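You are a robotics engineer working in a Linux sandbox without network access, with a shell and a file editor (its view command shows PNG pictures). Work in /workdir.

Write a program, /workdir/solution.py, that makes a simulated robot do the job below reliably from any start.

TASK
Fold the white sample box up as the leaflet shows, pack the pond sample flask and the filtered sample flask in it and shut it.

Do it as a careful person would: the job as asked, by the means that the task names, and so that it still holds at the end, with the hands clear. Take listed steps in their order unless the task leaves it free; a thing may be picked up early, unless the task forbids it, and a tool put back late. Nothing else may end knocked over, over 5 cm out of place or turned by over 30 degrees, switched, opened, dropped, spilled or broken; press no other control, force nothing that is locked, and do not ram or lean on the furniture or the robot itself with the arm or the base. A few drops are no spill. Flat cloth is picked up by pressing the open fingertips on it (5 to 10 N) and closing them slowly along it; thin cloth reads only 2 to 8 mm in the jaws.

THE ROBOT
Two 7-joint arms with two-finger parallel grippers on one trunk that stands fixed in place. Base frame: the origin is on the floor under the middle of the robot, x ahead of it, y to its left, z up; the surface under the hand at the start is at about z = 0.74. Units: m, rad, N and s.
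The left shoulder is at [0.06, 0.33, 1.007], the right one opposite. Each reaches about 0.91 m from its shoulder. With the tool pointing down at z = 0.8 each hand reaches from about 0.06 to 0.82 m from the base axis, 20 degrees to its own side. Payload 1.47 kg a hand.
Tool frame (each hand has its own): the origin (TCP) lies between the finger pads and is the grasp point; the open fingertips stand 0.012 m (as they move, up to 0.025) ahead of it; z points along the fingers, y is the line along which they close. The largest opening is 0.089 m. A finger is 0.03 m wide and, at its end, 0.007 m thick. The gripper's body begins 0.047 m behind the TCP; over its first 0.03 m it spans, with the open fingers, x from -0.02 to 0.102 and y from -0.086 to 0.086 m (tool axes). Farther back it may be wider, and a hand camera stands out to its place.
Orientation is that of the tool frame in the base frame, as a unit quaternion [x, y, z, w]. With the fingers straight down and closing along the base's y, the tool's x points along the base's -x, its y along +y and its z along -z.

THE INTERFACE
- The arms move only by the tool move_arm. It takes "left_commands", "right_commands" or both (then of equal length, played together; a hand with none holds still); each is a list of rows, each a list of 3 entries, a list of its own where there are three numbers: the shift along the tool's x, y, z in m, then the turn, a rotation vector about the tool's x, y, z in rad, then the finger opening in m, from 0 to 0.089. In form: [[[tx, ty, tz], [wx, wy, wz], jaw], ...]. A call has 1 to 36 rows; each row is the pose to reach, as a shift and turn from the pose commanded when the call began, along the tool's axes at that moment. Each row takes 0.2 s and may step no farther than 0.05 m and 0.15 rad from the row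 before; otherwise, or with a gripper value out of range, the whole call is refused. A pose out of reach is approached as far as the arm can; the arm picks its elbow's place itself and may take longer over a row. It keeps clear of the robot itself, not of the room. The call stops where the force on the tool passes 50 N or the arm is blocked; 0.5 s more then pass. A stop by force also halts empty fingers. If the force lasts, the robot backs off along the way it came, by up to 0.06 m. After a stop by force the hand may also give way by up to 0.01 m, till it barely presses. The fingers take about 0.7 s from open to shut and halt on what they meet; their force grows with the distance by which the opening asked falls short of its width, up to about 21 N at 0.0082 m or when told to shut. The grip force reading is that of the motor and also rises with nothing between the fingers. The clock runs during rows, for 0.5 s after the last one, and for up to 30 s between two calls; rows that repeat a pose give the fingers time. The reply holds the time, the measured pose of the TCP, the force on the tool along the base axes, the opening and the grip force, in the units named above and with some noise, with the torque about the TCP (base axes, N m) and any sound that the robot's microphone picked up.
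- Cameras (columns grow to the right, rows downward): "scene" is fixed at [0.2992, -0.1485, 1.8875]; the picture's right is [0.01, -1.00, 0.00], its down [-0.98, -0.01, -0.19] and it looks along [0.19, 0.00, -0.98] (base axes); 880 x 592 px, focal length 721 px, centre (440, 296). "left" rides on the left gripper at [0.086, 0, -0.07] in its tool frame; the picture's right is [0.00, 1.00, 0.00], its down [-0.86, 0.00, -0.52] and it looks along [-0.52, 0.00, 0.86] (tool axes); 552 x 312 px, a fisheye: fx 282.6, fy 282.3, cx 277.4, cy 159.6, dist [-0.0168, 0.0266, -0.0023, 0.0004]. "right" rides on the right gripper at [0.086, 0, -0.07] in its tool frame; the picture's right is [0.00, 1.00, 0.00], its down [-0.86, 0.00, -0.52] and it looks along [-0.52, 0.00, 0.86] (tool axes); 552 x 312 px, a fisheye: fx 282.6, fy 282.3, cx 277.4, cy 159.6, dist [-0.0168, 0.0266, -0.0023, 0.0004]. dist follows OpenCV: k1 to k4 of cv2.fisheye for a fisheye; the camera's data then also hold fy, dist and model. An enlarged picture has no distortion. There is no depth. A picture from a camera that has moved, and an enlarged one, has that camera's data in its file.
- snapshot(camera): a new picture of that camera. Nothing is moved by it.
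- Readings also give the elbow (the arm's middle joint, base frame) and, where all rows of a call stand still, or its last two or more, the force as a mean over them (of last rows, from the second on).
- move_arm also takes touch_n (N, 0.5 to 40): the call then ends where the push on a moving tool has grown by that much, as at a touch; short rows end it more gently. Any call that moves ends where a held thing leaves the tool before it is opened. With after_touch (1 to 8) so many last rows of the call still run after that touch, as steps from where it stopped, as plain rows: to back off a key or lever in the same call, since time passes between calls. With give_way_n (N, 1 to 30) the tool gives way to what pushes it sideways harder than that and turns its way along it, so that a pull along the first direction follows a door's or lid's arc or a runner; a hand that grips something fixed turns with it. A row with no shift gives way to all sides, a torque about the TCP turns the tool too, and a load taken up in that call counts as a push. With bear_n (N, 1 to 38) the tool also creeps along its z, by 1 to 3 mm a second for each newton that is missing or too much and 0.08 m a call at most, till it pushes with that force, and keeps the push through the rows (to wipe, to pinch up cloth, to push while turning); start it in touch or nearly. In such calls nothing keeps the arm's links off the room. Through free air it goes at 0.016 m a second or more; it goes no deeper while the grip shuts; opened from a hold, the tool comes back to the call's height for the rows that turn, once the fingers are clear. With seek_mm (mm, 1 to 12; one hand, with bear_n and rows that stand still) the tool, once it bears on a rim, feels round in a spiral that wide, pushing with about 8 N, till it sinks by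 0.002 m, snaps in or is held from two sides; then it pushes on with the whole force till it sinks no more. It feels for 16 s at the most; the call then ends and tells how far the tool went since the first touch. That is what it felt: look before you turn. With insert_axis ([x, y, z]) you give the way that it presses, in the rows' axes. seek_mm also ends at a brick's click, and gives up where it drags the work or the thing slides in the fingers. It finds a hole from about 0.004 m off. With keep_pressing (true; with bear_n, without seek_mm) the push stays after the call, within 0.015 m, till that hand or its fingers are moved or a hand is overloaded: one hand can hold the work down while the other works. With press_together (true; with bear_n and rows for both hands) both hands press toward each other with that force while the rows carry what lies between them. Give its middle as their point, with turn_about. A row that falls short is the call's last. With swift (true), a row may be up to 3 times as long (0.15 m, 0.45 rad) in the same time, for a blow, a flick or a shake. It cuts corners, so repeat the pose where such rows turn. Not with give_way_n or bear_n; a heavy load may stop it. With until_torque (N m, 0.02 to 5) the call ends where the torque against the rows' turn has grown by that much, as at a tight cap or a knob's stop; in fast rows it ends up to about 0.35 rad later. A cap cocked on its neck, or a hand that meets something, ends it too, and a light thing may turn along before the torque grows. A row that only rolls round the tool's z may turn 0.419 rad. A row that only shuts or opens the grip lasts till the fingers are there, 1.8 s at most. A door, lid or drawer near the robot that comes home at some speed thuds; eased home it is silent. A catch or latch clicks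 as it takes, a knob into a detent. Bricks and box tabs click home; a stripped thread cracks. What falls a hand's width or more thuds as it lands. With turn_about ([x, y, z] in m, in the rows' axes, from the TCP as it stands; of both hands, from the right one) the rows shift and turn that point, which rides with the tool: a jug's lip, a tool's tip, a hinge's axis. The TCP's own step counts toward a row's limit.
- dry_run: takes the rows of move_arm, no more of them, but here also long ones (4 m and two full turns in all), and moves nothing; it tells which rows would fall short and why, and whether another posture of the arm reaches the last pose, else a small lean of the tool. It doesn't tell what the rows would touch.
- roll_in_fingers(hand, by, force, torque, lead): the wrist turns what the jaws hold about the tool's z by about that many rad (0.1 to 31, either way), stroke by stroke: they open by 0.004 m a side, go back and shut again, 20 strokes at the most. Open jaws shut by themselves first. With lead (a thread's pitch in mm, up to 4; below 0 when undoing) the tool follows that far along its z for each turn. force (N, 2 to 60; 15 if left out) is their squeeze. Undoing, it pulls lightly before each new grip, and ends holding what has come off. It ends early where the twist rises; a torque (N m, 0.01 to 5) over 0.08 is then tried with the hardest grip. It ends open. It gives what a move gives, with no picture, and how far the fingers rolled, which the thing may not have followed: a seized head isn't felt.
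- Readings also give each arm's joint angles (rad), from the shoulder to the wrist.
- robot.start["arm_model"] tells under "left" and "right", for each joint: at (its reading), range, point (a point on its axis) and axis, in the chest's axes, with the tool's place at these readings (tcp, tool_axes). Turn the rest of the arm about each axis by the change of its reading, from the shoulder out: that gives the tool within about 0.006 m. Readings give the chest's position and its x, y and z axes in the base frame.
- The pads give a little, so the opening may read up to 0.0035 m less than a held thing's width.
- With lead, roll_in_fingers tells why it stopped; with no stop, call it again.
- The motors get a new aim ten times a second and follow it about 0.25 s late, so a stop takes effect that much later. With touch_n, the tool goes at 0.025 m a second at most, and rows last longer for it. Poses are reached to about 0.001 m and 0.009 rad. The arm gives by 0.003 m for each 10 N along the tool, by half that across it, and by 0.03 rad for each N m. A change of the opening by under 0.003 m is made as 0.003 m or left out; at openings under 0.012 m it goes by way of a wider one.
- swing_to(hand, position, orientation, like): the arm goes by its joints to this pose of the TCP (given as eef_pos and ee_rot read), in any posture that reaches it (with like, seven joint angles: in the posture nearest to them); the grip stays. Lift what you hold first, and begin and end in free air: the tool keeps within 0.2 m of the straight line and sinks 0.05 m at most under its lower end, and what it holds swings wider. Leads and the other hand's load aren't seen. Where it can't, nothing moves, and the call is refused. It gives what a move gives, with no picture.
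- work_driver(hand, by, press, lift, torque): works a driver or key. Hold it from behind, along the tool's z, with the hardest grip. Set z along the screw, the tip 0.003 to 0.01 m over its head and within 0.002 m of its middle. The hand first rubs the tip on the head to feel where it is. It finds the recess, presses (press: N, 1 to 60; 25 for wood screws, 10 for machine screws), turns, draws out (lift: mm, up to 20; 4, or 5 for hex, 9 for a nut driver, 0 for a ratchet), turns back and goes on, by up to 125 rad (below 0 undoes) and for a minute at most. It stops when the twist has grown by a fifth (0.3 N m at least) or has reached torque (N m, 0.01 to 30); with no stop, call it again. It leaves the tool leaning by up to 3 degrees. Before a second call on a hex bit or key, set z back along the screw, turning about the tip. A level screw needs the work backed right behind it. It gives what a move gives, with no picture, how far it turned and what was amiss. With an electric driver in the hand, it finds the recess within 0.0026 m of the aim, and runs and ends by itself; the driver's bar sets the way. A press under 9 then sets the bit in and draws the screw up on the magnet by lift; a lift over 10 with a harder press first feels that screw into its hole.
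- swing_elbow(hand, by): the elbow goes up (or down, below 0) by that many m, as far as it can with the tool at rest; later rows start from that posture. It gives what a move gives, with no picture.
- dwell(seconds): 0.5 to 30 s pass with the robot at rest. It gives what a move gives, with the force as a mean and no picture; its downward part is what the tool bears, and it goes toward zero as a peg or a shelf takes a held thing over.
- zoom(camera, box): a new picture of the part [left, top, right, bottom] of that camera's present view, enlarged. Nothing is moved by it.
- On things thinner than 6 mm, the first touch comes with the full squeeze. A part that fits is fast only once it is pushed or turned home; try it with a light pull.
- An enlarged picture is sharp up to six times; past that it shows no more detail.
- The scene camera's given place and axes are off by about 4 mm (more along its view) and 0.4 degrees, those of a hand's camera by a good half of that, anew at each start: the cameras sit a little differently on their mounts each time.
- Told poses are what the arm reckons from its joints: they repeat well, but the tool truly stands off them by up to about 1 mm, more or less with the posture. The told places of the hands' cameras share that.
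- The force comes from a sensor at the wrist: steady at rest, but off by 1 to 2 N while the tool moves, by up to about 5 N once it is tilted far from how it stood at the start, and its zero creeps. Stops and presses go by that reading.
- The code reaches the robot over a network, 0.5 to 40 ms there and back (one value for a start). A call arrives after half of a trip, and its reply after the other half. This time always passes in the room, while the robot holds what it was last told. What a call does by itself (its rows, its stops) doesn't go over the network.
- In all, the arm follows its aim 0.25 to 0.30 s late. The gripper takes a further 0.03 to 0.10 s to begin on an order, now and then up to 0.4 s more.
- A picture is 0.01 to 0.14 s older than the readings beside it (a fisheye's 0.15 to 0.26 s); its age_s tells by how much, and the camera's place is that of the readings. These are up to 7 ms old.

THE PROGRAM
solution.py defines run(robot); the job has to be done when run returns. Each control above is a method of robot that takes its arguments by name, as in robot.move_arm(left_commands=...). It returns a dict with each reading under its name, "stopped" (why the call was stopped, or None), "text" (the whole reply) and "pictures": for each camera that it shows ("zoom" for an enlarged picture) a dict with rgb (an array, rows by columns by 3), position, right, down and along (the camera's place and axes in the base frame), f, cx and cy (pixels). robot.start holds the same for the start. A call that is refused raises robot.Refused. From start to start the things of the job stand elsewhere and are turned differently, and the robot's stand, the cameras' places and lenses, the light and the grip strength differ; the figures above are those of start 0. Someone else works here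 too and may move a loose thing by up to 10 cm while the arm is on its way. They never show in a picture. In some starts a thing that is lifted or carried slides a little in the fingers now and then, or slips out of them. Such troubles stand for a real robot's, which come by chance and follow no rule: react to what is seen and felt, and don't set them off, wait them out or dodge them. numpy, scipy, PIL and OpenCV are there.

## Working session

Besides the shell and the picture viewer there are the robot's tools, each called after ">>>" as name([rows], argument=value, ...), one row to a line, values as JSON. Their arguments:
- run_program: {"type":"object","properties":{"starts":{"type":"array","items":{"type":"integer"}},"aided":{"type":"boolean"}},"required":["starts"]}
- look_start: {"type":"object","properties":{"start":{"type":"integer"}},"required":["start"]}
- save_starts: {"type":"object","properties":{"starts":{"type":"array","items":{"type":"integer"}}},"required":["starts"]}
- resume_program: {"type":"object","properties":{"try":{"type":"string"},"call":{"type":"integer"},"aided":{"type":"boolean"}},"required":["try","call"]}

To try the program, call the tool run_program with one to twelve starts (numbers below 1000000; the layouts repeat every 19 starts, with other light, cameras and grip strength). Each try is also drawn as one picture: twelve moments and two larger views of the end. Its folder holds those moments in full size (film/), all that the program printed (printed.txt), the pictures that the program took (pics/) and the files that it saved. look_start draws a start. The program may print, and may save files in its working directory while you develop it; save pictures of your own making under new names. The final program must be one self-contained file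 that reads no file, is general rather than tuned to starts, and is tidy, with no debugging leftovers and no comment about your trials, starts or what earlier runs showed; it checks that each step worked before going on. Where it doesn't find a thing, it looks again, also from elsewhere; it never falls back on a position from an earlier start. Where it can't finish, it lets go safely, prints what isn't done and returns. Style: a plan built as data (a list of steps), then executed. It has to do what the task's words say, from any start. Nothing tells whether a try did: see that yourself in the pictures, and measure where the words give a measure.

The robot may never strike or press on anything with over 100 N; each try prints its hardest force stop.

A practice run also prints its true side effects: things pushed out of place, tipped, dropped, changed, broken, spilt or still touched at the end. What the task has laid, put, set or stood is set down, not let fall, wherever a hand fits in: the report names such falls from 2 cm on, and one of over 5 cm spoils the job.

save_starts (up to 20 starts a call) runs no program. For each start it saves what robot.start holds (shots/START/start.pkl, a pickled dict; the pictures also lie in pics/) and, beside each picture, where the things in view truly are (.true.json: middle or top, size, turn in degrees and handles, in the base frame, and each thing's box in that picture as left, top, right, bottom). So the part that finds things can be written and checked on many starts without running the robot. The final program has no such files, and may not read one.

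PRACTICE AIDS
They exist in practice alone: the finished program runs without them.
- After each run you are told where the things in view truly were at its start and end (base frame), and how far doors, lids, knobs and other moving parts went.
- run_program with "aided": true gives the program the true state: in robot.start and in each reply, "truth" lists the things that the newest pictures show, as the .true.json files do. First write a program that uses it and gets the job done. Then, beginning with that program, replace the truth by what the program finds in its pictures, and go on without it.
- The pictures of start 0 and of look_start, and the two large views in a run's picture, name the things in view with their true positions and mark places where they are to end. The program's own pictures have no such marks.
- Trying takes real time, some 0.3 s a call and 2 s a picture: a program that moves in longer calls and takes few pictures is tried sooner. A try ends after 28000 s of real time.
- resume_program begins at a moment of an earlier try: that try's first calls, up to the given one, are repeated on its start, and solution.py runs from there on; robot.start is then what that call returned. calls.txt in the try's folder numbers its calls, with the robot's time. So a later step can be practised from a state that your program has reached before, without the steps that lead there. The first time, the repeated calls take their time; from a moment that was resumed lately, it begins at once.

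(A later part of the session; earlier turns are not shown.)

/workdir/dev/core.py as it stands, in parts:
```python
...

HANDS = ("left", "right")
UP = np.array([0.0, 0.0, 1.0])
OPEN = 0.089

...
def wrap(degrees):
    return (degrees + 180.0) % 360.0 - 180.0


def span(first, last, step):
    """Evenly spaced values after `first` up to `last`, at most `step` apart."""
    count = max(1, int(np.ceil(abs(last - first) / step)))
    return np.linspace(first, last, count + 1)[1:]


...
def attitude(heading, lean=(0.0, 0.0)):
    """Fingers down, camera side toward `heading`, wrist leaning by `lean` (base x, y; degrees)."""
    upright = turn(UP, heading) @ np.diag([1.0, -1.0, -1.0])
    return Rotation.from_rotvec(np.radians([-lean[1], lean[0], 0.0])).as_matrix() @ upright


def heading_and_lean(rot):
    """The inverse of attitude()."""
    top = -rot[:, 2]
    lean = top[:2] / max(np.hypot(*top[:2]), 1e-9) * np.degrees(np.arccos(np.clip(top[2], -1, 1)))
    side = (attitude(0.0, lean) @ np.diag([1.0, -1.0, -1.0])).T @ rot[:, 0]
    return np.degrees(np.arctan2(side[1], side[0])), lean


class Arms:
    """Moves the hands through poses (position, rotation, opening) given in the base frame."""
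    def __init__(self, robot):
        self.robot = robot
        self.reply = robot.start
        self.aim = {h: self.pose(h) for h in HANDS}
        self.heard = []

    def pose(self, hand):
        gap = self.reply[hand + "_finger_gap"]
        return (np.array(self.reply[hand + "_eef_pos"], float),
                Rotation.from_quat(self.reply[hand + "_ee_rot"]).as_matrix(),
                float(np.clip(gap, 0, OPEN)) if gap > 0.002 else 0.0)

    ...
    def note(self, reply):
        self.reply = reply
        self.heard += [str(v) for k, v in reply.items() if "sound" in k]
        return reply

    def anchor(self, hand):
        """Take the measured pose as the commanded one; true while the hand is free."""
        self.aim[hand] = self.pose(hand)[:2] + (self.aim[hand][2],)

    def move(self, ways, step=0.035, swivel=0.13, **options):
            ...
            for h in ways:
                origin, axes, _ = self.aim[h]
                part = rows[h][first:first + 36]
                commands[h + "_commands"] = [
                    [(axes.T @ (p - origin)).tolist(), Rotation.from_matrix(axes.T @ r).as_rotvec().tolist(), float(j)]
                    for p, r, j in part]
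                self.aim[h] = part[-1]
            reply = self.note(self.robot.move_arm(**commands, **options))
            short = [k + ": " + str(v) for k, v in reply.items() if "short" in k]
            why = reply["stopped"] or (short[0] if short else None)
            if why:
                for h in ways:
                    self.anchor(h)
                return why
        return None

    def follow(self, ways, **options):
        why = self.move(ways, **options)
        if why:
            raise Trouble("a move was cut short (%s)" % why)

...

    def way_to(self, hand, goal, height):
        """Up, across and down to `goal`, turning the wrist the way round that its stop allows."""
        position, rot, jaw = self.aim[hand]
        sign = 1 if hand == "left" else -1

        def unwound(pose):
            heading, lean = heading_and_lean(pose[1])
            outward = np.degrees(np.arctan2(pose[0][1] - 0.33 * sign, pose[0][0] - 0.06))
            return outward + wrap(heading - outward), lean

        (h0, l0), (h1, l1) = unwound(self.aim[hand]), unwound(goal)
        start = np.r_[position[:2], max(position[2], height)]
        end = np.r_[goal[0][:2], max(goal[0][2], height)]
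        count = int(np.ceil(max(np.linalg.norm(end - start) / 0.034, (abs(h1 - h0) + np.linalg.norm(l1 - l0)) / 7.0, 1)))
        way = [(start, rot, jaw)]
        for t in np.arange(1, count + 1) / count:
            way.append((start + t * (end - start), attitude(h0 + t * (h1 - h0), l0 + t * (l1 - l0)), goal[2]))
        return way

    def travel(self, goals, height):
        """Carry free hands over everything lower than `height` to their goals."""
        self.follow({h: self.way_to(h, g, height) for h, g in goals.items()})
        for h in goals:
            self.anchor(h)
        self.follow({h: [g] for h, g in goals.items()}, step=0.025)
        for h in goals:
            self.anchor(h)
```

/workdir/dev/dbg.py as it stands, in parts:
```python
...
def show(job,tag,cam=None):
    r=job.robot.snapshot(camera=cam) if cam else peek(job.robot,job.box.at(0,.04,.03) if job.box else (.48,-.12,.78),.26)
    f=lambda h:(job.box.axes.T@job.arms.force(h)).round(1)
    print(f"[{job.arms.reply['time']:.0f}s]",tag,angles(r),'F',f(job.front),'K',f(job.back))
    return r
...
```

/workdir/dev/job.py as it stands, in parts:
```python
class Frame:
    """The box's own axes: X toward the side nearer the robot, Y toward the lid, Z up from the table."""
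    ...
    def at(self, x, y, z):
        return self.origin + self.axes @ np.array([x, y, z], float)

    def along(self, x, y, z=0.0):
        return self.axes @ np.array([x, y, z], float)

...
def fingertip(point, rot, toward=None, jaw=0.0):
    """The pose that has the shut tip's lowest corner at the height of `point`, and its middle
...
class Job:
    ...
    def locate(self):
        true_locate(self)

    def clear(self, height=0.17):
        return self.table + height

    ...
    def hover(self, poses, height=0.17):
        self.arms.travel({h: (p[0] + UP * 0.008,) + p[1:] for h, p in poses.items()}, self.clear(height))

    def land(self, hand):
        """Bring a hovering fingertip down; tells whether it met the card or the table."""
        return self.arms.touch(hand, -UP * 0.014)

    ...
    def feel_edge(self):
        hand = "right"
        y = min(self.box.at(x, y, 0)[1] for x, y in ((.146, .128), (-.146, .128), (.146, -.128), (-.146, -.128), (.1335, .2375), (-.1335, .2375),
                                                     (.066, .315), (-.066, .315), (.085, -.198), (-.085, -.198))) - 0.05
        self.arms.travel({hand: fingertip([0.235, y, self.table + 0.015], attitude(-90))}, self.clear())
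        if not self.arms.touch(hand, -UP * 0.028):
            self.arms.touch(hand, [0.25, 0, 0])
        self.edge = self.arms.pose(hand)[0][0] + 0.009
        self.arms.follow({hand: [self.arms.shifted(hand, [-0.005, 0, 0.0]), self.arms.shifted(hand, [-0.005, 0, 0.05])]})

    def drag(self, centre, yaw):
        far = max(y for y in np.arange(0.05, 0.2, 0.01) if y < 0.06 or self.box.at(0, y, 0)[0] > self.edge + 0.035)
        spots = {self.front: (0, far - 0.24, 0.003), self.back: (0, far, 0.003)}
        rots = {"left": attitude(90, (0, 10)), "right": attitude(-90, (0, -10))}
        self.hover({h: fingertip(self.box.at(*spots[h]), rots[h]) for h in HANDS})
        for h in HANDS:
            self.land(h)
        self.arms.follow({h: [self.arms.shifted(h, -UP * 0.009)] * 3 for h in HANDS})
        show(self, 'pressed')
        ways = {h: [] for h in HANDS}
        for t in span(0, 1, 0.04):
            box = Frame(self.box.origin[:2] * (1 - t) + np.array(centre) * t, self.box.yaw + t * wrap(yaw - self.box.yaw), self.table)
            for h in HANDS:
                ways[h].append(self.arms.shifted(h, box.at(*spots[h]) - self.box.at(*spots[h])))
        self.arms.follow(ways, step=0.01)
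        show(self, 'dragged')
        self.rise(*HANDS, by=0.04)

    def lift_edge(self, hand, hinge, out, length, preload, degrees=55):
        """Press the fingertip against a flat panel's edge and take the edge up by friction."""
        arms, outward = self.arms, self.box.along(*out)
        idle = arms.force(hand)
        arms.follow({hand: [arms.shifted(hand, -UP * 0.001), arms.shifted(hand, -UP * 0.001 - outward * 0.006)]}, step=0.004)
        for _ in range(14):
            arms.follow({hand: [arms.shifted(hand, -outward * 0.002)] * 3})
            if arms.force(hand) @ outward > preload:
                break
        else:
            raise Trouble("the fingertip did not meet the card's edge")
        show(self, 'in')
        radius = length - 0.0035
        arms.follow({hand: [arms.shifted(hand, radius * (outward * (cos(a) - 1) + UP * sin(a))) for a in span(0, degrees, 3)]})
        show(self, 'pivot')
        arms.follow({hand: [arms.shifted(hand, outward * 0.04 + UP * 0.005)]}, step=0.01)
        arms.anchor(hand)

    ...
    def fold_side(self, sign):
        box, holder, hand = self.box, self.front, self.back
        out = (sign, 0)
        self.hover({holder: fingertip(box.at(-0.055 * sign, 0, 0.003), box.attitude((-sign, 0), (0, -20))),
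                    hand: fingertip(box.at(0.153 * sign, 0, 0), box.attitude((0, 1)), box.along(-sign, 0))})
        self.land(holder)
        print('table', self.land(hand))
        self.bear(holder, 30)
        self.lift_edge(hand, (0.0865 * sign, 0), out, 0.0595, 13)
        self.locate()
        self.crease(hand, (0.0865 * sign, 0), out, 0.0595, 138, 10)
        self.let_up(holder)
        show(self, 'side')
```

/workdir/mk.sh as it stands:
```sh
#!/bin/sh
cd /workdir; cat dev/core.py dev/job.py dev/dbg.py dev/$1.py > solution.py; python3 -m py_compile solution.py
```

>>> run_program(starts=[1], aided=true)

```text
start 1: the program ran to its end; ended at 42 s after 20 calls; force stops 0; side effects: none; picture: runs/016_start1/film.png
truly, at the start (base frame, m): white sample box middle [0.579, -0.029, 0.741], turned 144.0 degrees; pond sample flask middle [0.485, 0.226, 0.749], turned 130.0 degrees; white sample box inside top [0.578, -0.03, 0.743], turned 144.0 degrees; filtered sample flask middle [0.749, 0.177, 0.749], turned -43.0 degrees; white sample box lid middle [0.464, -0.189, 0.741], turned to -0.0 degrees (shut 90.0, open 0.0); white sample box right lid wing middle [0.377, -0.131, 0.741], turned to 0.0 degrees (shut 90.0, open 0.0); white sample box back wall middle [0.52, -0.111, 0.741], turned to -0.0 degrees (shut 90.0, open 0.0); white sample box right back ear middle [0.428, -0.041, 0.741], turned to 0.0 degrees (shut 90.0, open 0.0); white sample box lid flap middle [0.411, -0.263, 0.741], turned to -0.0 degrees (shut 90.0, open 0.0); white sample box left lid wing middle [0.547, -0.252, 0.741], turned to 0.0 degrees (shut 90.0, open 0.0); white sample box right side middle [0.484, 0.039, 0.741], turned to -0.0 degrees (shut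 90.0, open 0.0); white sample box left back ear middle [0.616, -0.175, 0.741], turned to 0.0 degrees (shut 90.0, open 0.0); white sample box left side middle [0.673, -0.096, 0.741], turned to -0.0 degrees (shut 90.0, open 0.0); white sample box front wall middle [0.638, 0.054, 0.741], turned to -0.0 degrees (shut 90.0, open 0.0); white sample box right front ear middle [0.541, 0.118, 0.741], turned to -0.0 degrees (shut 90.0, open 0.0); white sample box wall top middle [0.657, 0.081, 0.741], turned to -0.0 degrees (shut 90.0, open 0.0)
truly, at the end (base frame, m): white sample box middle [0.579, -0.029, 0.741], turned 144.0 degrees; pond sample flask middle [0.485, 0.226, 0.749], turned 130.0 degrees; white sample box inside top [0.578, -0.03, 0.743], turned 144.0 degrees; filtered sample flask middle [0.749, 0.177, 0.749], turned -43.0 degrees; white sample box left lid wing middle [0.547, -0.252, 0.741], turned to 0.0 degrees (shut 90.0, open 0.0); white sample box lid flap middle [0.411, -0.263, 0.741], turned to -0.0 degrees (shut 90.0, open 0.0); white sample box right side middle [0.484, 0.039, 0.741], turned to -0.0 degrees (shut 90.0, open 0.0); white sample box right back ear middle [0.428, -0.041, 0.741], turned to 0.0 degrees (shut 90.0, open 0.0); white sample box lid middle [0.464, -0.189, 0.741], turned to -0.0 degrees (shut 90.0, open 0.0); white sample box right front ear middle [0.541, 0.118, 0.741], turned to -0.0 degrees (shut 90.0, open 0.0); white sample box back wall middle [0.52, -0.111, 0.741], turned to -0.0 degrees (shut 90.0, open 0.0); white sample box front wall middle [0.638, 0.054, 0.741], turned to -0.0 degrees (shut 90.0, open 0.0); white sample box left back ear middle [0.616, -0.175, 0.741], turned to 0.0 degrees (shut 90.0, open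 0.0); white sample box right lid wing middle [0.377, -0.131, 0.741], turned to 0.0 degrees (shut 90.0, open 0.0); white sample box wall top middle [0.657, 0.081, 0.741], turned to -0.0 degrees (shut 90.0, open 0.0); white sample box inner wall middle [0.676, 0.107, 0.741], turned to -0.0 degrees (shut 90.0, open 0.0)
truly, parts that move: white sample box lid turns from 90 (shut) to 0 (open) degrees: -0 at the start, -0 to -0 on the way, -0 at the end; white sample box right lid wing turns from 90 (shut) to 0 (open) degrees: 0 at the start, 0 to 0 on the way, 0 at the end; white sample box back wall turns from 90 (shut) to 0 (open) degrees: -0 at the start, -0 to -0 on the way, -0 at the end; white sample box right back ear turns from 90 (shut) to 0 (open) degrees: 0 at the start, 0 to 0 on the way, 0 at the end; white sample box lid flap turns from 90 (shut) to 0 (open) degrees: -0 at the start, -0 to -0 on the way, -0 at the end; white sample box left lid wing turns from 90 (shut) to 0 (open) degrees: 0 at the start, 0 to 0 on the way, 0 at the end; white sample box right side turns from 90 (shut) to 0 (open) degrees: -0 at the start, -0 to -0 on the way, -0 at the end; white sample box left back ear turns from 90 (shut) to 0 (open) degrees: 0 at the start, 0 to 0 on the way, 0 at the end
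edge 0.3861 [1.232, -1.122, -1.438, 2.679, -1.25, 1.229, 2.314]
   note: left hand out of reach, approached as far as the arm can = row 14 (row 14: joint 7 at its end (1 is at the shoulder); short by 0.014 m and 0.052 rad)
   note: left hand out of reach, approached as far as the arm can = row 1 (row 1: joint 7 at its end (1 is at the shoulder); short by 0.023 m and 0.07 rad)
[35s] pressed  box=[0.579, -0.029, 0.741] 144.0 t0 F [-0.4 -0.  -0.2] K [-0.2 -0.1 -0.4]
[41s] dragged  box=[0.579, -0.029, 0.741] 144.0 t0 F [-0.3 -0.3  0. ] K [-0.  -0.3 -0.1]
[42s] end  box=[0.579, -0.029, 0.741] 144.0 t0 F [-0.1 -0.1 -0.1] K [-0.   0.2 -0.1]
[[2.775, -1.562, -1.063, 1.744, -1.445, 1.963, -2.716], [1.557, -1.023, -1.405, 2.154, -0.871, 1.306, 2.103]]
```

```bash
cd /workdir && python3 - <<'E'
import pickle,numpy as np
np.set_printoptions(precision=3,suppress=True,linewidth=200)
for s in (0,1):
    r=pickle.load(open(f'shots/{s}/start.pkl','rb'))
    for h in ('left','right'):
        m=r['arm_model'][h]
        print(h,{k:v for k,v in m.items() if k!='joints'})
        for j in m['joints']: print('  ',j)
    print([k for k in r])
E
```

```text
left {'at': [-0.58259, -0.26704, -0.0199, 2.06926, -0.00541, 1.33919, 2.5412], 'range': [[-3.05433, 3.05433], [-2.02458, 2.05949], [-3.05433, 3.05433], [-0.05236, 3.15905], [-3.05433, 3.05433], [-1.65806, 3.10669], [-3.05433, 3.05433]], 'point': [[0.06, 0.33, 0.0], [0.06, 0.33, 0.0], [-0.0045, 0.2875, 0.2826], [0.0372, 0.3162, 0.2965], [0.3266, 0.515, 0.2933], [0.3266, 0.515, 0.2933], [0.3893, 0.5579, 0.1963]], 'axis': [[0.0, 0.0, -1.0], [-0.5502, 0.835, 0.0], [0.2203, 0.1451, -0.9646], [-0.5661, 0.8243, -0.0052], [-0.803, -0.55, 0.2296], [-0.5651, 0.825, 0.0], [0.0001, 0.0, 1.0]], 'slides': [False, False, False, False, False, False, False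], 'tcp': [0.3893, 0.5579, 0.0465], 'tool_axes': [[-1.0, -0.0001, 0.0001], [-0.0001, 1.0, 0.0], [-0.0001, 0.0, -1.0]]}Traceback (most recent call last):
  File "<stdin>", line 8, in <module>
KeyError: 'joints'
```

View /workdir/runs/016_start1/film.png

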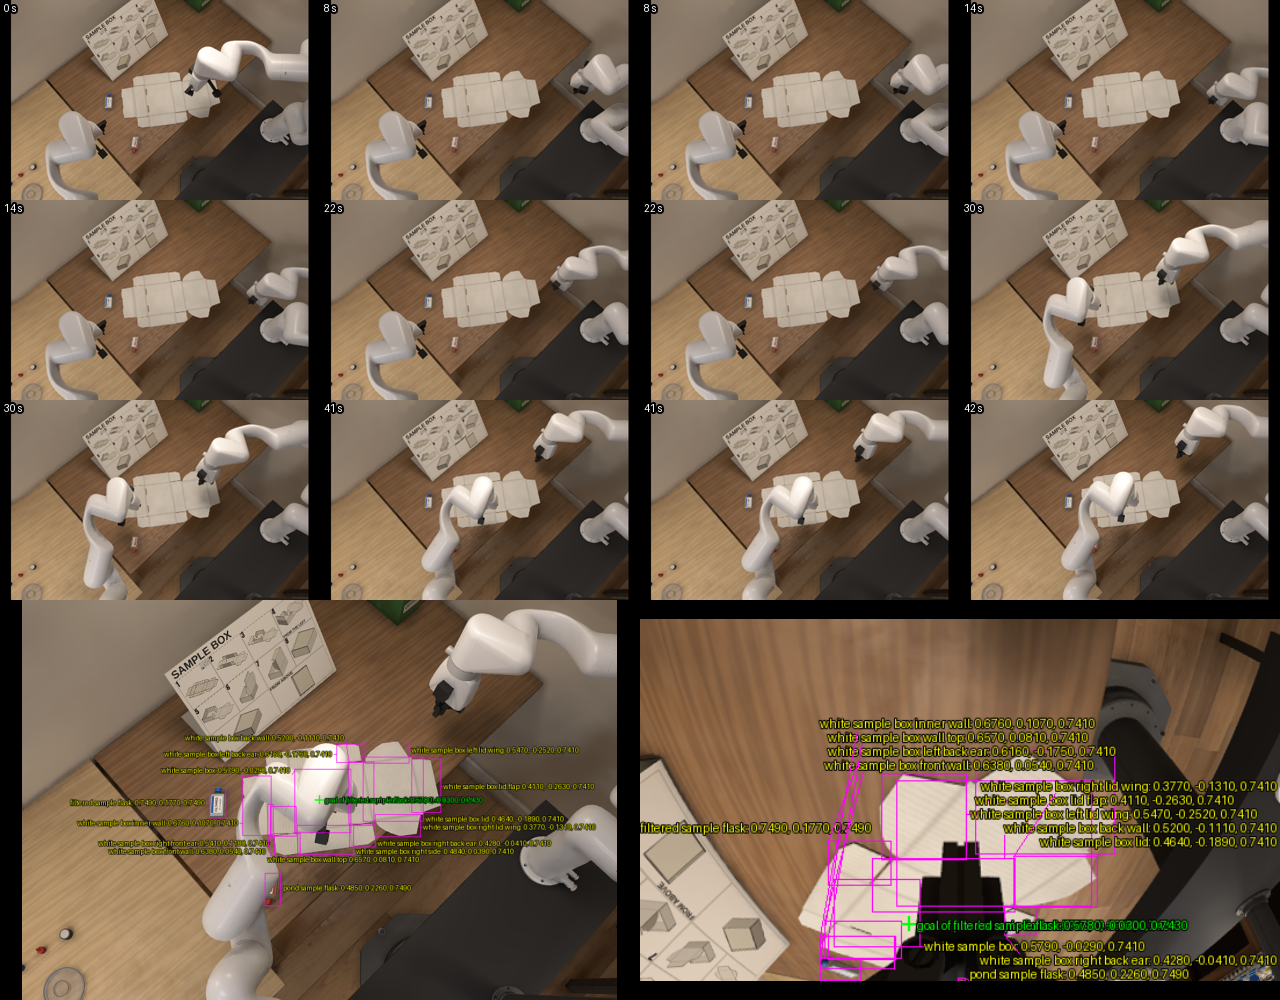

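```bash
cd /workdir && python3 - <<'E'
s=open('dev/core.py').read()
s=s.replace('''short = [k + ": " + str(v) for k, v in reply.items() if "short" in k]''','''short = [k + ": " + str(v) for k, v in reply.items() if "out of reach" in k]''')
a=s.index('    def way_to'); b=s.index('    def travel')
s=s[:a]+'''    def bearing(self, hand, position):
        """The direction of a place as seen from the hand's shoulder."""
        shoulder = self.shoulder[hand]
        return np.degrees(np.arctan2(position[1] - shoulder[1], position[0] - shoulder[0]))

    def straighten(self, hand, position, heading):
        """Swing a free hand to this place with the elbow straight above the line from the shoulder."""
        bearing = self.bearing(hand, position)
        like = [-np.radians(bearing), -0.2, 0.0, 1.5, 0.0, 1.5, np.radians(wrap(heading - bearing))]
        self.note(self.robot.swing_to(hand=hand, position=list(map(float, position)), like=list(map(float, like)),
                                      orientation=Rotation.from_matrix(attitude(heading)).as_quat().tolist()))
        self.anchor(hand)

    def way_to(self, hand, goal, height):
        """Up, across and down to `goal`, turning the wrist the way round that its stop allows."""
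        position, rot, jaw = self.aim[hand]
        (h0, l0), (h1, l1) = heading_and_lean(rot), heading_and_lean(goal[1])
        wrist = np.degrees(self.reply[hand + "_joint angles"][6])
        wrist -= self.bearing(hand, goal[0]) - self.bearing(hand, position)
        h1 = h0 + wrap(wrist + h1 - h0) - wrist
        start = np.r_[position[:2], max(position[2], height)]
        end = np.r_[goal[0][:2], max(goal[0][2], height)]
        count = int(np.ceil(max(np.linalg.norm(end - start) / 0.034, (abs(h1 - h0) + np.linalg.norm(l1 - l0)) / 7.0, 1)))
        way = [(start, rot, jaw)]
        for t in np.arange(1, count + 1) / count:
            way.append((start + t * (end - start), attitude(h0 + t * (h1 - h0), l0 + t * (l1 - l0)), goal[2]))
        return way

'''+s[b:]
s=s.replace('''        self.heard = []
''','''        self.shoulder = {h: np.array(robot.start["arm_model"][h]["point"][0]) for h in HANDS}
        self.heard = []
''')
open('dev/core.py','w').write(s)
s=open('dev/dbg.py').read()
s+='''
_travel=Arms.travel
def _dbg_travel(self,goals,height):
    _travel(self,goals,height)
    if QLOG: print('   q',[np.round(self.reply[h+'_joint angles'],1).tolist() for h in goals])
Arms.travel=_dbg_travel
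QLOG=True
_init=Arms.__init__
def _dbg_init(self,robot):
    if 'arm_model' not in robot.start: robot.start['arm_model']=pickle.load(open('/workdir/shots/0/start.pkl','rb'))['arm_model']
    _init(self,robot)
Arms.__init__=_dbg_init
'''
open('dev/dbg.py','w').write(s)
E
cat > dev/t1.py <<'E'
def run(robot):
    j=Job(robot)
    j.arms.straighten('left',[.38,.40,1.03],0); j.arms.straighten('right',[.36,-.45,1.03],0); print([j.arms.reply[h+'_joint angles'] for h in HANDS])
    j.locate(); j.feel_edge(); print('edge',j.edge,robot.start and j.arms.reply['right_joint angles'])
    j.locate(); j.drag([j.edge+.115,-.16],180); show(j,'end'); print([j.arms.reply[h+'_joint angles'] for h in HANDS])
    j.locate()
    if abs(wrap(j.box.yaw-180))>8: return
    j.fold_side(-1); j.locate(); j.fold_side(1)
E
./mk.sh t1
```

```text
(no output)
```

>>> run_program(starts=[1], aided=true)

```text
start 1: the program ran to its end; ended at 46 s after 21 calls; force stops 0; side effects: none; picture: runs/017_start1/film.png
truly, at the start (base frame, m): white sample box middle [0.579, -0.029, 0.741], turned 144.0 degrees; pond sample flask middle [0.485, 0.226, 0.749], turned 130.0 degrees; white sample box inside top [0.578, -0.03, 0.743], turned 144.0 degrees; filtered sample flask middle [0.749, 0.177, 0.749], turned -43.0 degrees; white sample box lid middle [0.464, -0.189, 0.741], turned to -0.0 degrees (shut 90.0, open 0.0); white sample box right lid wing middle [0.377, -0.131, 0.741], turned to 0.0 degrees (shut 90.0, open 0.0); white sample box back wall middle [0.52, -0.111, 0.741], turned to -0.0 degrees (shut 90.0, open 0.0); white sample box right back ear middle [0.428, -0.041, 0.741], turned to 0.0 degrees (shut 90.0, open 0.0); white sample box lid flap middle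 [0.411, -0.263, 0.741], turned to -0.0 degrees (shut 90.0, open 0.0); white sample box left lid wing middle [0.547, -0.252, 0.741], turned to 0.0 degrees (shut 90.0, open 0.0); white sample box right side middle [0.484, 0.039, 0.741], turned to -0.0 degrees (shut 90.0, open 0.0); white sample box left back ear middle [0.616, -0.175, 0.741], turned to 0.0 degrees (shut 90.0, open 0.0); white sample box left side middle [0.673, -0.096, 0.741], turned to -0.0 degrees (shut 90.0, open 0.0); white sample box front wall middle [0.638, 0.054, 0.741], turned to -0.0 degrees (shut 90.0, open 0.0); white sample box right front ear middle [0.541, 0.118, 0.741], turned to -0.0 degrees (shut 90.0, open 0.0); white sample box wall top middle [0.657, 0.081, 0.741], turned to -0.0 degrees (shut 90.0, open 0.0)
truly, at the end (base frame, m): white sample box middle [0.536, -0.133, 0.742], turned 164.0 degrees; pond sample flask middle [0.485, 0.226, 0.749], turned 130.0 degrees; white sample box inside top [0.536, -0.135, 0.743], turned 164.0 degrees; filtered sample flask middle [0.749, 0.177, 0.749], turned -43.0 degrees; white sample box lid middle [0.483, -0.323, 0.742], turned to -0.0 degrees (shut 90.0, open 0.0); white sample box lid flap middle [0.459, -0.411, 0.742], turned to 0.3 degrees (shut 90.0, open 0.0); white sample box right side middle [0.424, -0.102, 0.742], turned to 0.2 degrees (shut 90.0, open 0.0); white sample box left lid wing middle [0.583, -0.354, 0.742], turned to 1.0 degrees (shut 90.0, open 0.0); white sample box front wall middle [0.563, -0.035, 0.741], turned to 0.0 degrees (shut 90.0, open 0.0); white sample box back wall middle [0.509, -0.231, 0.742], turned to -0.0 degrees (shut 90.0, open 0.0); white sample box right front ear middle [0.451, -0.008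, 0.742], turned to 0.0 degrees (shut 90.0, open 0.0); white sample box right back ear middle [0.398, -0.196, 0.742], turned to 0.2 degrees (shut 90.0, open 0.0); white sample box wall top middle [0.572, -0.004, 0.742], turned to 0.0 degrees (shut 90.0, open 0.0); white sample box right lid wing middle [0.382, -0.298, 0.742], turned to 0.2 degrees (shut 90.0, open 0.0); white sample box left side middle [0.648, -0.164, 0.742], turned to 0.3 degrees (shut 90.0, open 0.0); white sample box left back ear middle [0.622, -0.258, 0.742], turned to 0.0 degrees (shut 90.0, open 0.0)
truly, parts that move: white sample box lid turns from 90 (shut) to 0 (open) degrees: -0 at the start, -0 to -0 on the way, -0 at the end; white sample box right lid wing turns from 90 (shut) to 0 (open) degrees: 0 at the start, 0 to 0.2 on the way, 0.2 at the end; white sample box back wall turns from 90 (shut) to 0 (open) degrees: -0 at the start, -0 to -0 on the way, -0 at the end; white sample box right back ear turns from 90 (shut) to 0 (open) degrees: 0 at the start, 0 to 0.2 on the way, 0.2 at the end; white sample box lid flap turns from 90 (shut) to 0 (open) degrees: -0 at the start, -0 to 0.3 on the way, 0.3 at the end; white sample box left lid wing turns from 90 (shut) to 0 (open) degrees: 0 at the start, 0 to 1 on the way, 1 at the end; white sample box right side turns from 90 (shut) to 0 (open) degrees: -0 at the start, -0 to 0.2 on the way, 0.2 at the end; white sample box left back ear turns from 90 (shut) to 0 (open) degrees: 0 at the start, 0 to 0 on the way, 0 at the end
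[[0.56, -0.653, -0.593, 2.327, -0.351, 1.389, 0.133], [0.756, -0.874, -0.787, 2.313, -0.574, 1.534, 0.206]]
   q [[0.5, -1.2, -1.3, 3.2, -1.3, 1.2, 2.1]]
edge 0.3861 [1.216, -1.07, -1.44, 2.684, -1.223, 1.175, 2.299]
   q [[0.7, 0.7, -0.3, 1.6, 0.5, 0.8, 1.8], [2.0, -0.9, -1.8, 2.4, -1.1, 0.8, 2.5]]
[40s] pressed  box=[0.579, -0.029, 0.741] 144.0 t0 F [ 6.   0.8 12.8] K [ 2.3  6.9 20. ]
[45s] dragged LW=1 box=[0.538, -0.131, 0.741] 164.0 t0 F [ 0.2 -5.4 10.8] K [ 6.1 -3.4 17.2]
[46s] end LW=1 box=[0.536, -0.133, 0.742] 164.0 t0 F [-0.2 -0.   0.1] K [ 0.2  0.1 -0.4]
[[0.974, 0.663, -0.258, 1.658, 0.419, 0.756, 2.056], [1.663, -0.944, -1.744, 2.25, -0.963, 0.983, 2.084]]
```

```bash
cd /workdir && python3 - <<'E'
import pickle,numpy as np
np.set_printoptions(precision=3,suppress=True,linewidth=200)
for s in (0,1):
    r=pickle.load(open(f'shots/{s}/start.pkl','rb'))
    for h in ('left','right'):
        m=r['arm_model'][h]
        print(h,np.round(m['at'],2),np.round(m['tcp'],3),np.round(m['tool_axes'][0],2)); print(np.c_[m['point'],m['axis']])
print([k for k in r])
E
grep -h "swing_to\|joint" runs/01[0-4]*/printed.txt | head; grep -n "def swing" -A10 dev/base.py
```

```text
left [-0.58 -0.27 -0.02  2.07 -0.01  1.34  2.54] [0.389 0.558 0.046] [-1. -0.  0.]
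[[ 0.06   0.33   0.     0.     0.    -1.   ]
 [ 0.06   0.33   0.    -0.55   0.835  0.   ]
 [-0.004  0.287  0.283  0.22   0.145 -0.965]
 [ 0.037  0.316  0.296 -0.566  0.824 -0.005]
 [ 0.327  0.515  0.293 -0.803 -0.55   0.23 ]
 [ 0.327  0.515  0.293 -0.565  0.825  0.   ]
 [ 0.389  0.558  0.196  0.     0.     1.   ]]
right [ 1.37 -0.6  -0.77  2.09 -0.41  1.52 -2.43] [ 0.408 -0.218  0.069] [-1. -0.  0.]
[[ 0.06  -0.33   0.     0.     0.     1.   ]
 [ 0.06  -0.33   0.    -0.979  0.204  0.   ]
 [ 0.026 -0.493  0.241 -0.116 -0.556  0.823]
 [ 0.068 -0.47   0.263 -0.584  0.709  0.396]
 [ 0.35  -0.268  0.316  0.756  0.652 -0.052]
 [ 0.35  -0.268  0.316 -0.653  0.757 -0.   ]
 [ 0.408 -0.218  0.218 -0.001 -0.001 -1.   ]]
left [ 1.88 -0.83 -1.4   1.72 -0.82  1.59 -2.61] [0.562 0.352 0.018] [-1. -0. -0.]
[[ 0.06   0.33   0.     0.     0.    -1.   ]
 [ 0.06   0.33   0.     0.952 -0.306  0.   ]
 [ 0.127  0.536  0.197 -0.227 -0.705 -0.672]
 [ 0.174  0.515  0.203  0.362  0.58  -0.73 ]
 [ 0.497  0.39   0.264 -0.861  0.508 -0.023]
 [ 0.497  0.39   0.264  0.508  0.861  0.001]
 [ 0.562  0.352  0.168 -0.001  0.     1.   ]]
right [ 0.91 -0.15 -0.41  2.13 -0.07  1.15 -2.61] [ 0.443 -0.133 -0.019] [-1. -0. -0.]
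[[ 0.06  -0.33   0.     0.     0.     1.   ]
 [ 0.06  -0.33   0.    -0.791  0.611  0.   ]
 [ 0.032 -0.366  0.289 -0.094 -0.122  0.988]
 [ 0.078 -0.341  0.297 -0.481  0.874  0.062]
 [ 0.378 -0.171  0.228  0.787  0.462 -0.408]
 [ 0.378 -0.171  0.228 -0.507  0.862 -0.001]
 [ 0.443 -0.133  0.131  0.    -0.001 -1.   ]]
['stopped', 'text', 'time', 'left_eef_pos', 'left_ee_rot', 'left_wrist_force', 'left_moment', 'left_finger_gap', 'left_grasp_force', 'left_joint angles', 'left_elbow', 'right_eef_pos', 'right_ee_rot', 'right_wrist_force', 'right_moment', 'right_finger_gap', 'right_grasp_force', 'right_joint angles', 'right_elbow', 'chest position', 'chest axes', 'pictures', 'arm_model']
64:    def swing(s,h,p,R,like=None):
65-        kw={} if like is None else {'like':list(like)}
66-        return s.take(s.r.swing_to(hand=h,position=list(map(float,p)),orientation=Rot.from_matrix(R).as_quat().tolist(),**kw))
67-def truth(r): return {t['name'].replace('white sample box','box').replace('box ',''):t for t in r.get('truth',[])}
68-SHORT={'right side':'RS','left side':'LS','right front ear':'RFE','left front ear':'LFE','right back ear':'RBE','left back ear':'LBE','front wall':'FW','wall top':'WT','inner wall':'IW','back wall':'BW','lid':'LID','lid flap':'FL','right lid wing':'RW','left lid wing':'LW'}
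69-def angles(r):
70-    t=truth(r); b=t.get('box')
71-    return ' '.join(f"{v}={t[k]['now']:.0f}" for k,v in SHORT.items() if k in t and abs(t[k]['now'])>=1)+(f" box={b['centre']} {b['yaw']} t{b['tilt']}" if b else '')
72-def boxpose(r):
73-    t=truth(r); c=np.array(t['box']['centre'],float); c[2]=0.74
74-    num=0j
```

```bash
cd /workdir && python3 - <<'E'
s=open('dev/core.py').read()
a=s.index('    def straighten'); b=s.index('    def way_to')
s=s[:a]+s[b:]
s=s.replace('''wrist = np.degrees(self.reply[hand + "_joint angles"][6])''','''wrist = np.degrees(self.reply[hand + "_joint angles"][6]) * SIDE[hand]''')
s=s.replace('''HANDS = ("left", "right")
''','''HANDS = ("left", "right")
SIDE = {"left": 1, "right": -1}
''')
open('dev/core.py','w').write(s)
s=open('dev/job.py').read()
a=s.index('    def drag'); b=s.index('    def lift_edge')
s=s[:a]+'''    def square_up(self, centre, yaw):
        """Clamp the flat blank between two fingertips in opposite nooks of its outline and slide it."""
        arms = self.arms
        options = [{self.front: np.array([0.0915 * s, -0.1455, 0]), self.back: np.array([-0.12 * s, 0.1433, 0])} for s in (1, -1)]
        nooks = max(options, key=lambda o: min(self.box.at(*n)[0] for n in o.values()))
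        inward = {self.front: np.array([-np.sign(nooks[self.front][0]), 1, 0]) * 0.7,
                  self.back: np.array([-np.sign(nooks[self.back][0]), -0.5, 0]) * 0.9}

        def grip(box, hand, depth):
            return fingertip(box.at(*(nooks[hand] + inward[hand] * depth)), box.attitude((0, 1 if hand == self.front else -1)))

        self.hover({h: grip(self.box, h, -0.013) for h in HANDS})
        for h in HANDS:
            self.land(h)
        sink = {h: UP * (arms.pose(h)[0] - grip(self.box, h, 0)[0])[2] - UP * 0.001 for h in HANDS}
        boxes = [Frame(self.box.origin[:2] * (1 - t) + np.array(centre) * t, self.box.yaw + t * wrap(yaw - self.box.yaw), self.table)
                 for t in span(0, 1, 0.04)]

        def slide(stages, step):
            poses = {h: [grip(box, h, depth) for box, depth in stages] for h in HANDS}
            arms.follow({h: [(p + sink[h], r, j) for p, r, j in poses[h]] for h in HANDS}, step=step)

        slide([(self.box, -0.013), (self.box, 0.003)], 0.003)
        show(self, 'clamped')
        slide([(b, 0.003) for b in boxes], 0.01)
        show(self, 'slid')
        arms.follow({h: [(grip(boxes[-1], h, -0.005)[0] + sink[h] + UP * z,) + arms.aim[h][1:] for z in (0.001, 0.03)] for h in HANDS}, step=0.008)

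'''+s[b:]
s=s.replace("box.attitude((-sign, 0), (0, -20))","box.attitude((0, -1), (0, -22))").replace("box.attitude((0, 1)), box.along(-sign, 0))","box.attitude((0, -1)), box.along(-sign, 0))")
s=s.replace("attitude(-90))}, self.clear())","attitude(90))}, self.clear())")
open('dev/job.py','w').write(s)
E
cat > dev/t1.py <<'E'
def run(robot):
    j=Job(robot)
    j.locate(); j.feel_edge(); print('edge',j.edge,robot.start and j.arms.reply['right_joint angles'])
    j.locate(); j.square_up([j.edge+.115,-.16],180); show(j,'end'); print([j.arms.reply[h+'_joint angles'] for h in HANDS])
    j.locate()
    if abs(wrap(j.box.yaw-180))>8: return
    j.fold_side(-1); j.locate(); j.fold_side(1)
E
./mk.sh t1
```

```text
(no output)
```

>>> run_program(starts=[1], aided=true)

```text
start 1: the program crashed; ended at 87 s after 44 calls; force stops 1, the hardest at 65 N; side effects: none; picture: runs/018_start1/film.png
truly, at the start (base frame, m): white sample box middle [0.579, -0.029, 0.741], turned 144.0 degrees; pond sample flask middle [0.485, 0.226, 0.749], turned 130.0 degrees; white sample box inside top [0.578, -0.03, 0.743], turned 144.0 degrees; filtered sample flask middle [0.749, 0.177, 0.749], turned -43.0 degrees; white sample box lid middle [0.464, -0.189, 0.741], turned to -0.0 degrees (shut 90.0, open 0.0); white sample box right lid wing middle [0.377, -0.131, 0.741], turned to 0.0 degrees (shut 90.0, open 0.0); white sample box back wall middle [0.52, -0.111, 0.741], turned to -0.0 degrees (shut 90.0, open 0.0); white sample box right back ear middle [0.428, -0.041, 0.741], turned to 0.0 degrees (shut 90.0, open 0.0); white sample box lid flap middle [0.411, -0.263, 0.741], turned to -0.0 degrees (shut 90.0, open 0.0); white sample box left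 lid wing middle [0.547, -0.252, 0.741], turned to 0.0 degrees (shut 90.0, open 0.0); white sample box right side middle [0.484, 0.039, 0.741], turned to -0.0 degrees (shut 90.0, open 0.0); white sample box left back ear middle [0.616, -0.175, 0.741], turned to 0.0 degrees (shut 90.0, open 0.0); white sample box left side middle [0.673, -0.096, 0.741], turned to -0.0 degrees (shut 90.0, open 0.0); white sample box front wall middle [0.638, 0.054, 0.741], turned to -0.0 degrees (shut 90.0, open 0.0); white sample box right front ear middle [0.541, 0.118, 0.741], turned to -0.0 degrees (shut 90.0, open 0.0); white sample box wall top middle [0.657, 0.081, 0.741], turned to -0.0 degrees (shut 90.0, open 0.0)
truly, at the end (base frame, m): white sample box middle [0.502, -0.162, 0.741], turned 179.0 degrees; pond sample flask middle [0.485, 0.226, 0.749], turned 130.0 degrees; white sample box inside top [0.502, -0.164, 0.743], turned 179.0 degrees; filtered sample flask middle [0.749, 0.177, 0.749], turned -43.0 degrees; white sample box left side middle [0.594, -0.163, 0.771], turned to 80.2 degrees (shut 90.0, open 0.0); white sample box left back ear middle [0.593, -0.261, 0.77], turned to -1.2 degrees (shut 90.0, open 0.0); white sample box left front ear middle [0.595, -0.065, 0.77], turned to -1.2 degrees (shut 90.0, open 0.0); white sample box right side middle [0.386, -0.161, 0.742], turned to 0.1 degrees (shut 90.0, open 0.0); white sample box back wall middle [0.501, -0.263, 0.741], turned to 0.0 degrees (shut 90.0, open 0.0); white sample box front wall middle [0.503, -0.061, 0.742], turned to 0.0 degrees (shut 90.0, open 0.0); white sample box right back ear middle [0.385, -0.259, 0.742], turned to 0.1 degrees (shut 90.0, open 0.0); white sample box right front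 ear middle [0.387, -0.063, 0.742], turned to 0.0 degrees (shut 90.0, open 0.0); white sample box wall top middle [0.503, -0.028, 0.742], turned to 0.0 degrees (shut 90.0, open 0.0); white sample box left lid wing middle [0.604, -0.364, 0.742], turned to -0.0 degrees (shut 90.0, open 0.0); white sample box inner wall middle [0.504, 0.004, 0.742], turned to 0.0 degrees (shut 90.0, open 0.0); white sample box lid middle [0.5, -0.359, 0.742], turned to 0.0 degrees (shut 90.0, open 0.0)
truly, parts that move: white sample box lid turns from 90 (shut) to 0 (open) degrees: -0 at the start, -0 to -0 on the way, 0 at the end; white sample box right lid wing turns from 90 (shut) to 0 (open) degrees: 0 at the start, 0 to 0 on the way, 0 at the end; white sample box back wall turns from 90 (shut) to 0 (open) degrees: -0 at the start, -0 to 0.1 on the way, 0 at the end; white sample box right back ear turns from 90 (shut) to 0 (open) degrees: 0 at the start, 0 to 0.1 on the way, 0.1 at the end; white sample box lid flap turns from 90 (shut) to 0 (open) degrees: -0 at the start, -0 to -0 on the way, 0 at the end; white sample box left lid wing turns from 90 (shut) to 0 (open) degrees: 0 at the start, 0 to 0 on the way, -0 at the end; white sample box right side turns from 90 (shut) to 0 (open) degrees: -0 at the start, -0 to 0.1 on the way, 0.1 at the end; white sample box left back ear turns from 90 (shut) to 0 (open) degrees: 0 at the start, -2.4 to 0 on the way, -1.2 at the end
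x=[0.502, -0.163, 0.741] 179.0 t0 F [ 5.5 -9.4 29.5] K [-13.1  -0.1   0. ]
[64s] pivot LS=58 box=[0.502, -0.163, 0.741] 179.0 t0 F [ 5.1 -8.4 28.7] K [-6.8  2.3  5.1]
   !! hands 11 mm apart at 15/16
[81s] held LS=136 LFE=-2 LBE=-2 box=[0.502, -0.163, 0.741] 179.0 t0 F [ 4.9 -7.7 28.5] K [-2.2  0.8  2.7]
   !! hands 16 mm apart at 0/10
[85s] side LS=80 LFE=-1 LBE=-1 box=[0.502, -0.162, 0.741] 179.0 t0 F [-0.2 -0.1 -0.4] K [0.  0.  0.2]
   !! hands 1 mm apart at 2/10
   note: stops so far = 1, the hardest at 65 N
   stop: stopped in row 8 (left hand): the force on the tool passed its limit at 65 N (the readings are from after the stop) (hand on the other arm); the comma [[3.012, -0.955, -1.862, 1.665, -0.867, 0.888, 2.805], [2.304, -0.977, -1.621, 1.785, -0.955, 1.421, -0.623]]
Traceback (most recent call last):
  File "solution.py", line 421, in run
    j.fold_side(-1); j.locate(); j.fold_side(1)
                                 ~~~~~~~~~~~^^^
  File "solution.py", line 324, in fold_side
    self.hover({holder: fingertip(box.at(-0.055 * sign, 0, 0.003), box.attitude((0, -1), (0, -22))),
    ~~~~~~~~~~^^^^^^^^^^^^^^^^^^^^^^^^^^^^^^^^^^^^^^^^^^^^^^^^^^^^^^^^^^^^^^^^^^^^^^^^^^^^^^^^^^^^^^
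  File "solution.py", line 230, in hover
    self.arms.travel({h: (p[0] + UP * 0.008,) + p[1:] for h, p in poses.items()}, self.clear(height))
    ~~~~~~~~~~~~~~~~^^^^^^^^^^^^^^^^^^^^^^^^^^^^^^^^^^^^^^^^^^^^^^^^^^^^^^^^^^^^^^^^^^^^^^^^^^^^^^^^^
  File "solution.py", line 406, in _dbg_travel
    _travel(self,goals,height)
    ~~~~~~~^^^^^^^^^^^^^^^^^^^
  File "solution.py", line 162, in travel
    self.follow({h: self.way_to(h, g, height) for h, g in goals.items()})
    ~~~~~~~~~~~^^^^^^^^^^^^^^^^^^^^^^^^^^^^^^^^^^^^^^^^^^^^^^^^^^^^^^^^^^
  File "solution.py", line 124, in follow
    raise Trouble("a move was cut short (%s)" % why)
<run_path>.Trouble: a move was cut short (stopped in row 8 (left hand): the force on the tool passed its limit at 65 N (the readings are from after the stop) (hand on the other arm); the commanded pose is now the measured one)
```

```bash
cd /workdir && head -20 runs/018_start1/printed.txt | cut -c1-220; cat runs/018_start1/calls.txt | tr '\n' ';'
```

```text
   q [[0.5, -1.4, -1.4, 3.1, -1.4, 1.4, -1.0]]
edge 0.3861 [1.265, -1.333, -1.44, 2.667, -1.346, 1.419, -0.782]
   q [[2.6, -0.9, -2.1, 1.8, -1.0, 1.0, -1.3], [2.3, -1.1, -1.9, 1.8, -1.2, 1.2, -0.1]]
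[31s] clamped  box=[0.579, -0.029, 0.742] 144.0 t0 F [ 2.6 -1.6  3.8] K [-1.8  2.9  3.9]
[36s] slid  box=[0.502, -0.16, 0.742] 180.0 t0 F [ 4.1 -4.7  4.5] K [-3.8  0.5  1.8]
[38s] end  box=[0.502, -0.16, 0.742] 180.0 t0 F [-0.4 -0.   0. ] K [-0.2  0.3  0. ]
[[2.84, -0.719, -1.99, 2.115, -0.878, 0.902, -0.199], [2.213, -1.166, -1.815, 1.742, -1.197, 1.279, -0.86]]
   q [[3.1, -1.0, -2.1, 1.8, -1.0, 0.6, 3.0], [2.7, -1.2, -1.9, 1.4, -1.2, 1.3, -0.7]]
table True
[59s] in LS=2 box=[0.502, -0.163, 0.741] 179.0 t0 F [ 5.5 -9.4 29.5] K [-13.1  -0.1   0. ]
[64s] pivot LS=58 box=[0.502, -0.163, 0.741] 179.0 t0 F [ 5.1 -8.4 28.7] K [-6.8  2.3  5.1]
   !! hands 11 mm apart at 15/16
[81s] held LS=136 LFE=-2 LBE=-2 box=[0.502, -0.163, 0.741] 179.0 t0 F [ 4.9 -7.7 28.5] K [-2.2  0.8  2.7]
   !! hands 16 mm apart at 0/10
[85s] side LS=80 LFE=-1 LBE=-1 box=[0.502, -0.162, 0.741] 179.0 t0 F [-0.2 -0.1 -0.4] K [0.  0.  0.2]
   !! hands 1 mm apart at 2/10
   note: stops so far = 1, the hardest at 65 N
   stop: stopped in row 8 (left hand): the force on the tool passed its limit at 65 N (the readings are from after the stop) (hand on the other arm); the comma [[3.012, -0.955, -1.862, 1.665, -0.867, 0.888, 2.805], [2.30
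Traceback (most recent call last):
1 0.0 s zoom;2 3.4 s move_arm;3 5.9 s move_arm;4 8.4 s move_arm;5 16.1 s move_arm;6 19.4 s move_arm;7 20.6 s move_arm;8 20.6 s zoom;9 23.6 s move_arm;10 25.5 s move_arm;11 26.9 s move_arm;12 28.4 s move_arm;13 30.6 s move_arm;14 30.6 s zoom;15 36.1 s move_arm;16 36.1 s zoom;17 37.9 s move_arm;18 37.9 s zoom;19 37.9 s zoom;20 45.1 s move_arm;21 46.8 s move_arm;22 48.2 s move_arm;23 49.7 s move_arm;24 52.2 s move_arm;25 53.4 s move_arm;26 54.5 s move_arm;27 55.7 s move_arm;28 56.8 s move_arm;29 58.0 s move_arm;30 59.1 s move_arm;31 59.1 s zoom;32 63.5 s move_arm;33 63.5 s zoom;34 65.2 s move_arm;35 65.2 s zoom;36 66.7 s move_arm;37 70.6 s move_arm;38 81.1 s dwell;39 81.1 s zoom;40 83.7 s move_arm;41 84.8 s move_arm;42 84.8 s zoom;43 84.9 s zoom;44 87.0 s move_arm;
```

View /workdir/runs/018_start1/film.png

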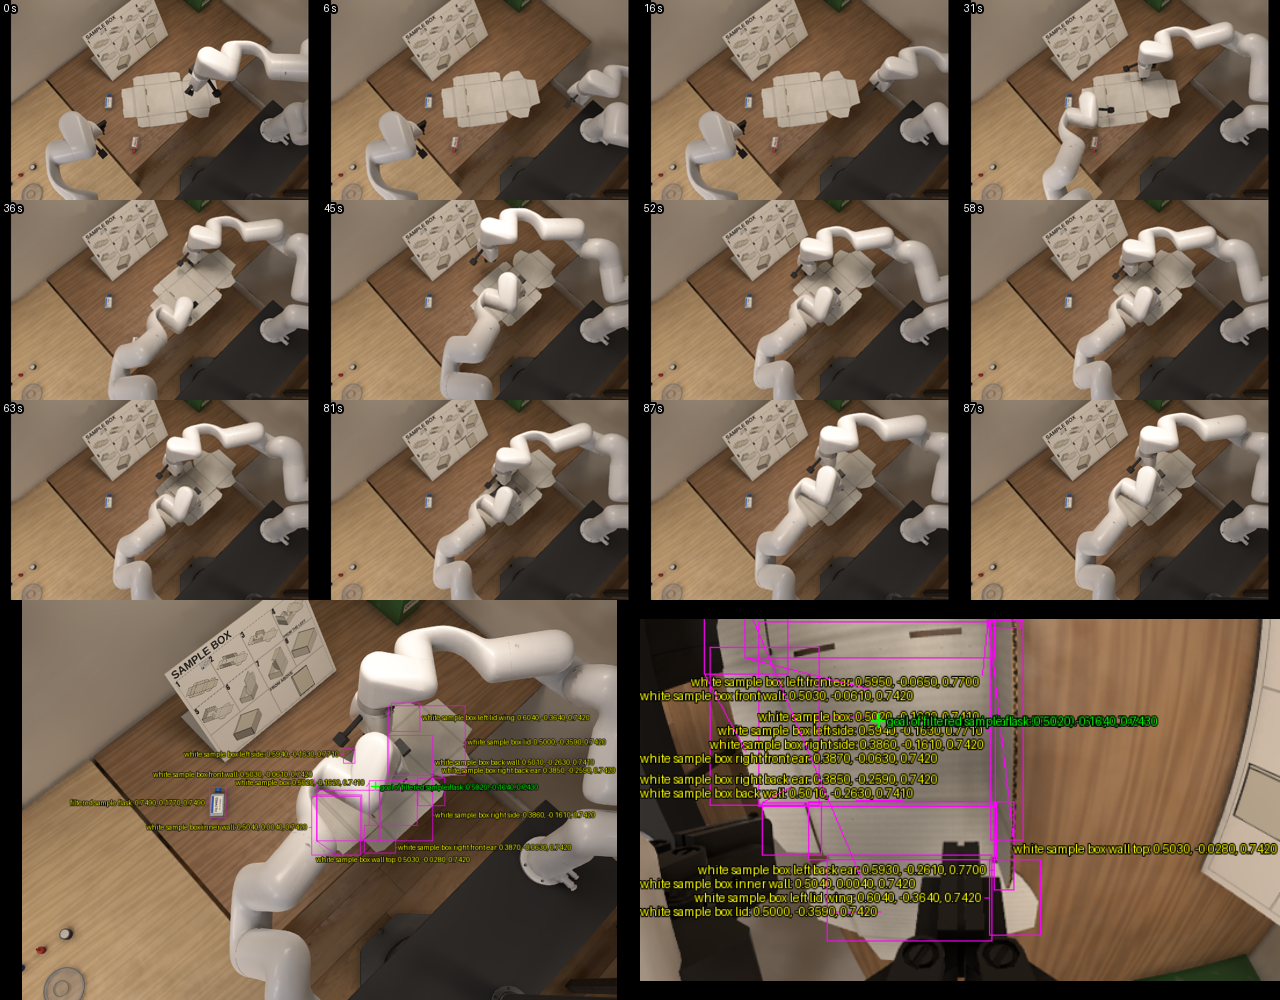

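```bash
cd /workdir
python3 - <<'E'
import pickle,numpy as np
from scipy.spatial.transform import Rotation as R
from scipy.optimize import least_squares
m=pickle.load(open('/workdir/shots/0/start.pkl','rb'))['arm_model']['left']
def fk(q):
    p=np.array(m['tcp']);A=np.array(m['tool_axes']).T
    for i in range(6,-1,-1):
        r=R.from_rotvec(np.array(m['axis'][i])*(q[i]-m['at'][i])).as_matrix(); c=np.array(m['point'][i]); p=c+r@(p-c); A=r@A
    return p+[0,0,1.0068],A
for r,z in ((.4,1.0),(.45,1.0),(.5,1.0),(.52,.96),(.55,.96),(.4,.76),(.35,.76),(.5,.76)):
    f=lambda x:np.r_[fk([0,x[0],0,x[1],0,x[2],0])[0]-[.06+r,.33,z],fk([0,x[0],0,x[1],0,x[2],0])[1][:,2]-[0,0,-1]]
    s=least_squares(f,[0,1.8,1.3]); print(r,z,s.x.round(3),fk([0,s.x[0],0,s.x[1],0,s.x[2],0])[1][:,0].round(2))
E
```

```text
0.4 1.0 [-0.253  2.209  1.186] [ 1. -0. -0.]
0.45 1.0 [-0.085  2.04   1.187] [ 1. -0. -0.]
0.5 1.0 [0.081 1.848 1.212] [ 1. -0. -0.]
0.52 0.96 [0.172 1.85  1.119] [ 1. -0. -0.]
0.55 0.96 [0.273 1.715 1.153] [ 1. -0. -0.]
0.4 0.76 [0.196 2.507 0.438] [ 1. -0. -0.]
0.35 0.76 [0.073 2.684 0.384] [ 1. -0. -0.]
0.5 0.76 [0.435 2.125 0.582] [ 1. -0. -0.]
```

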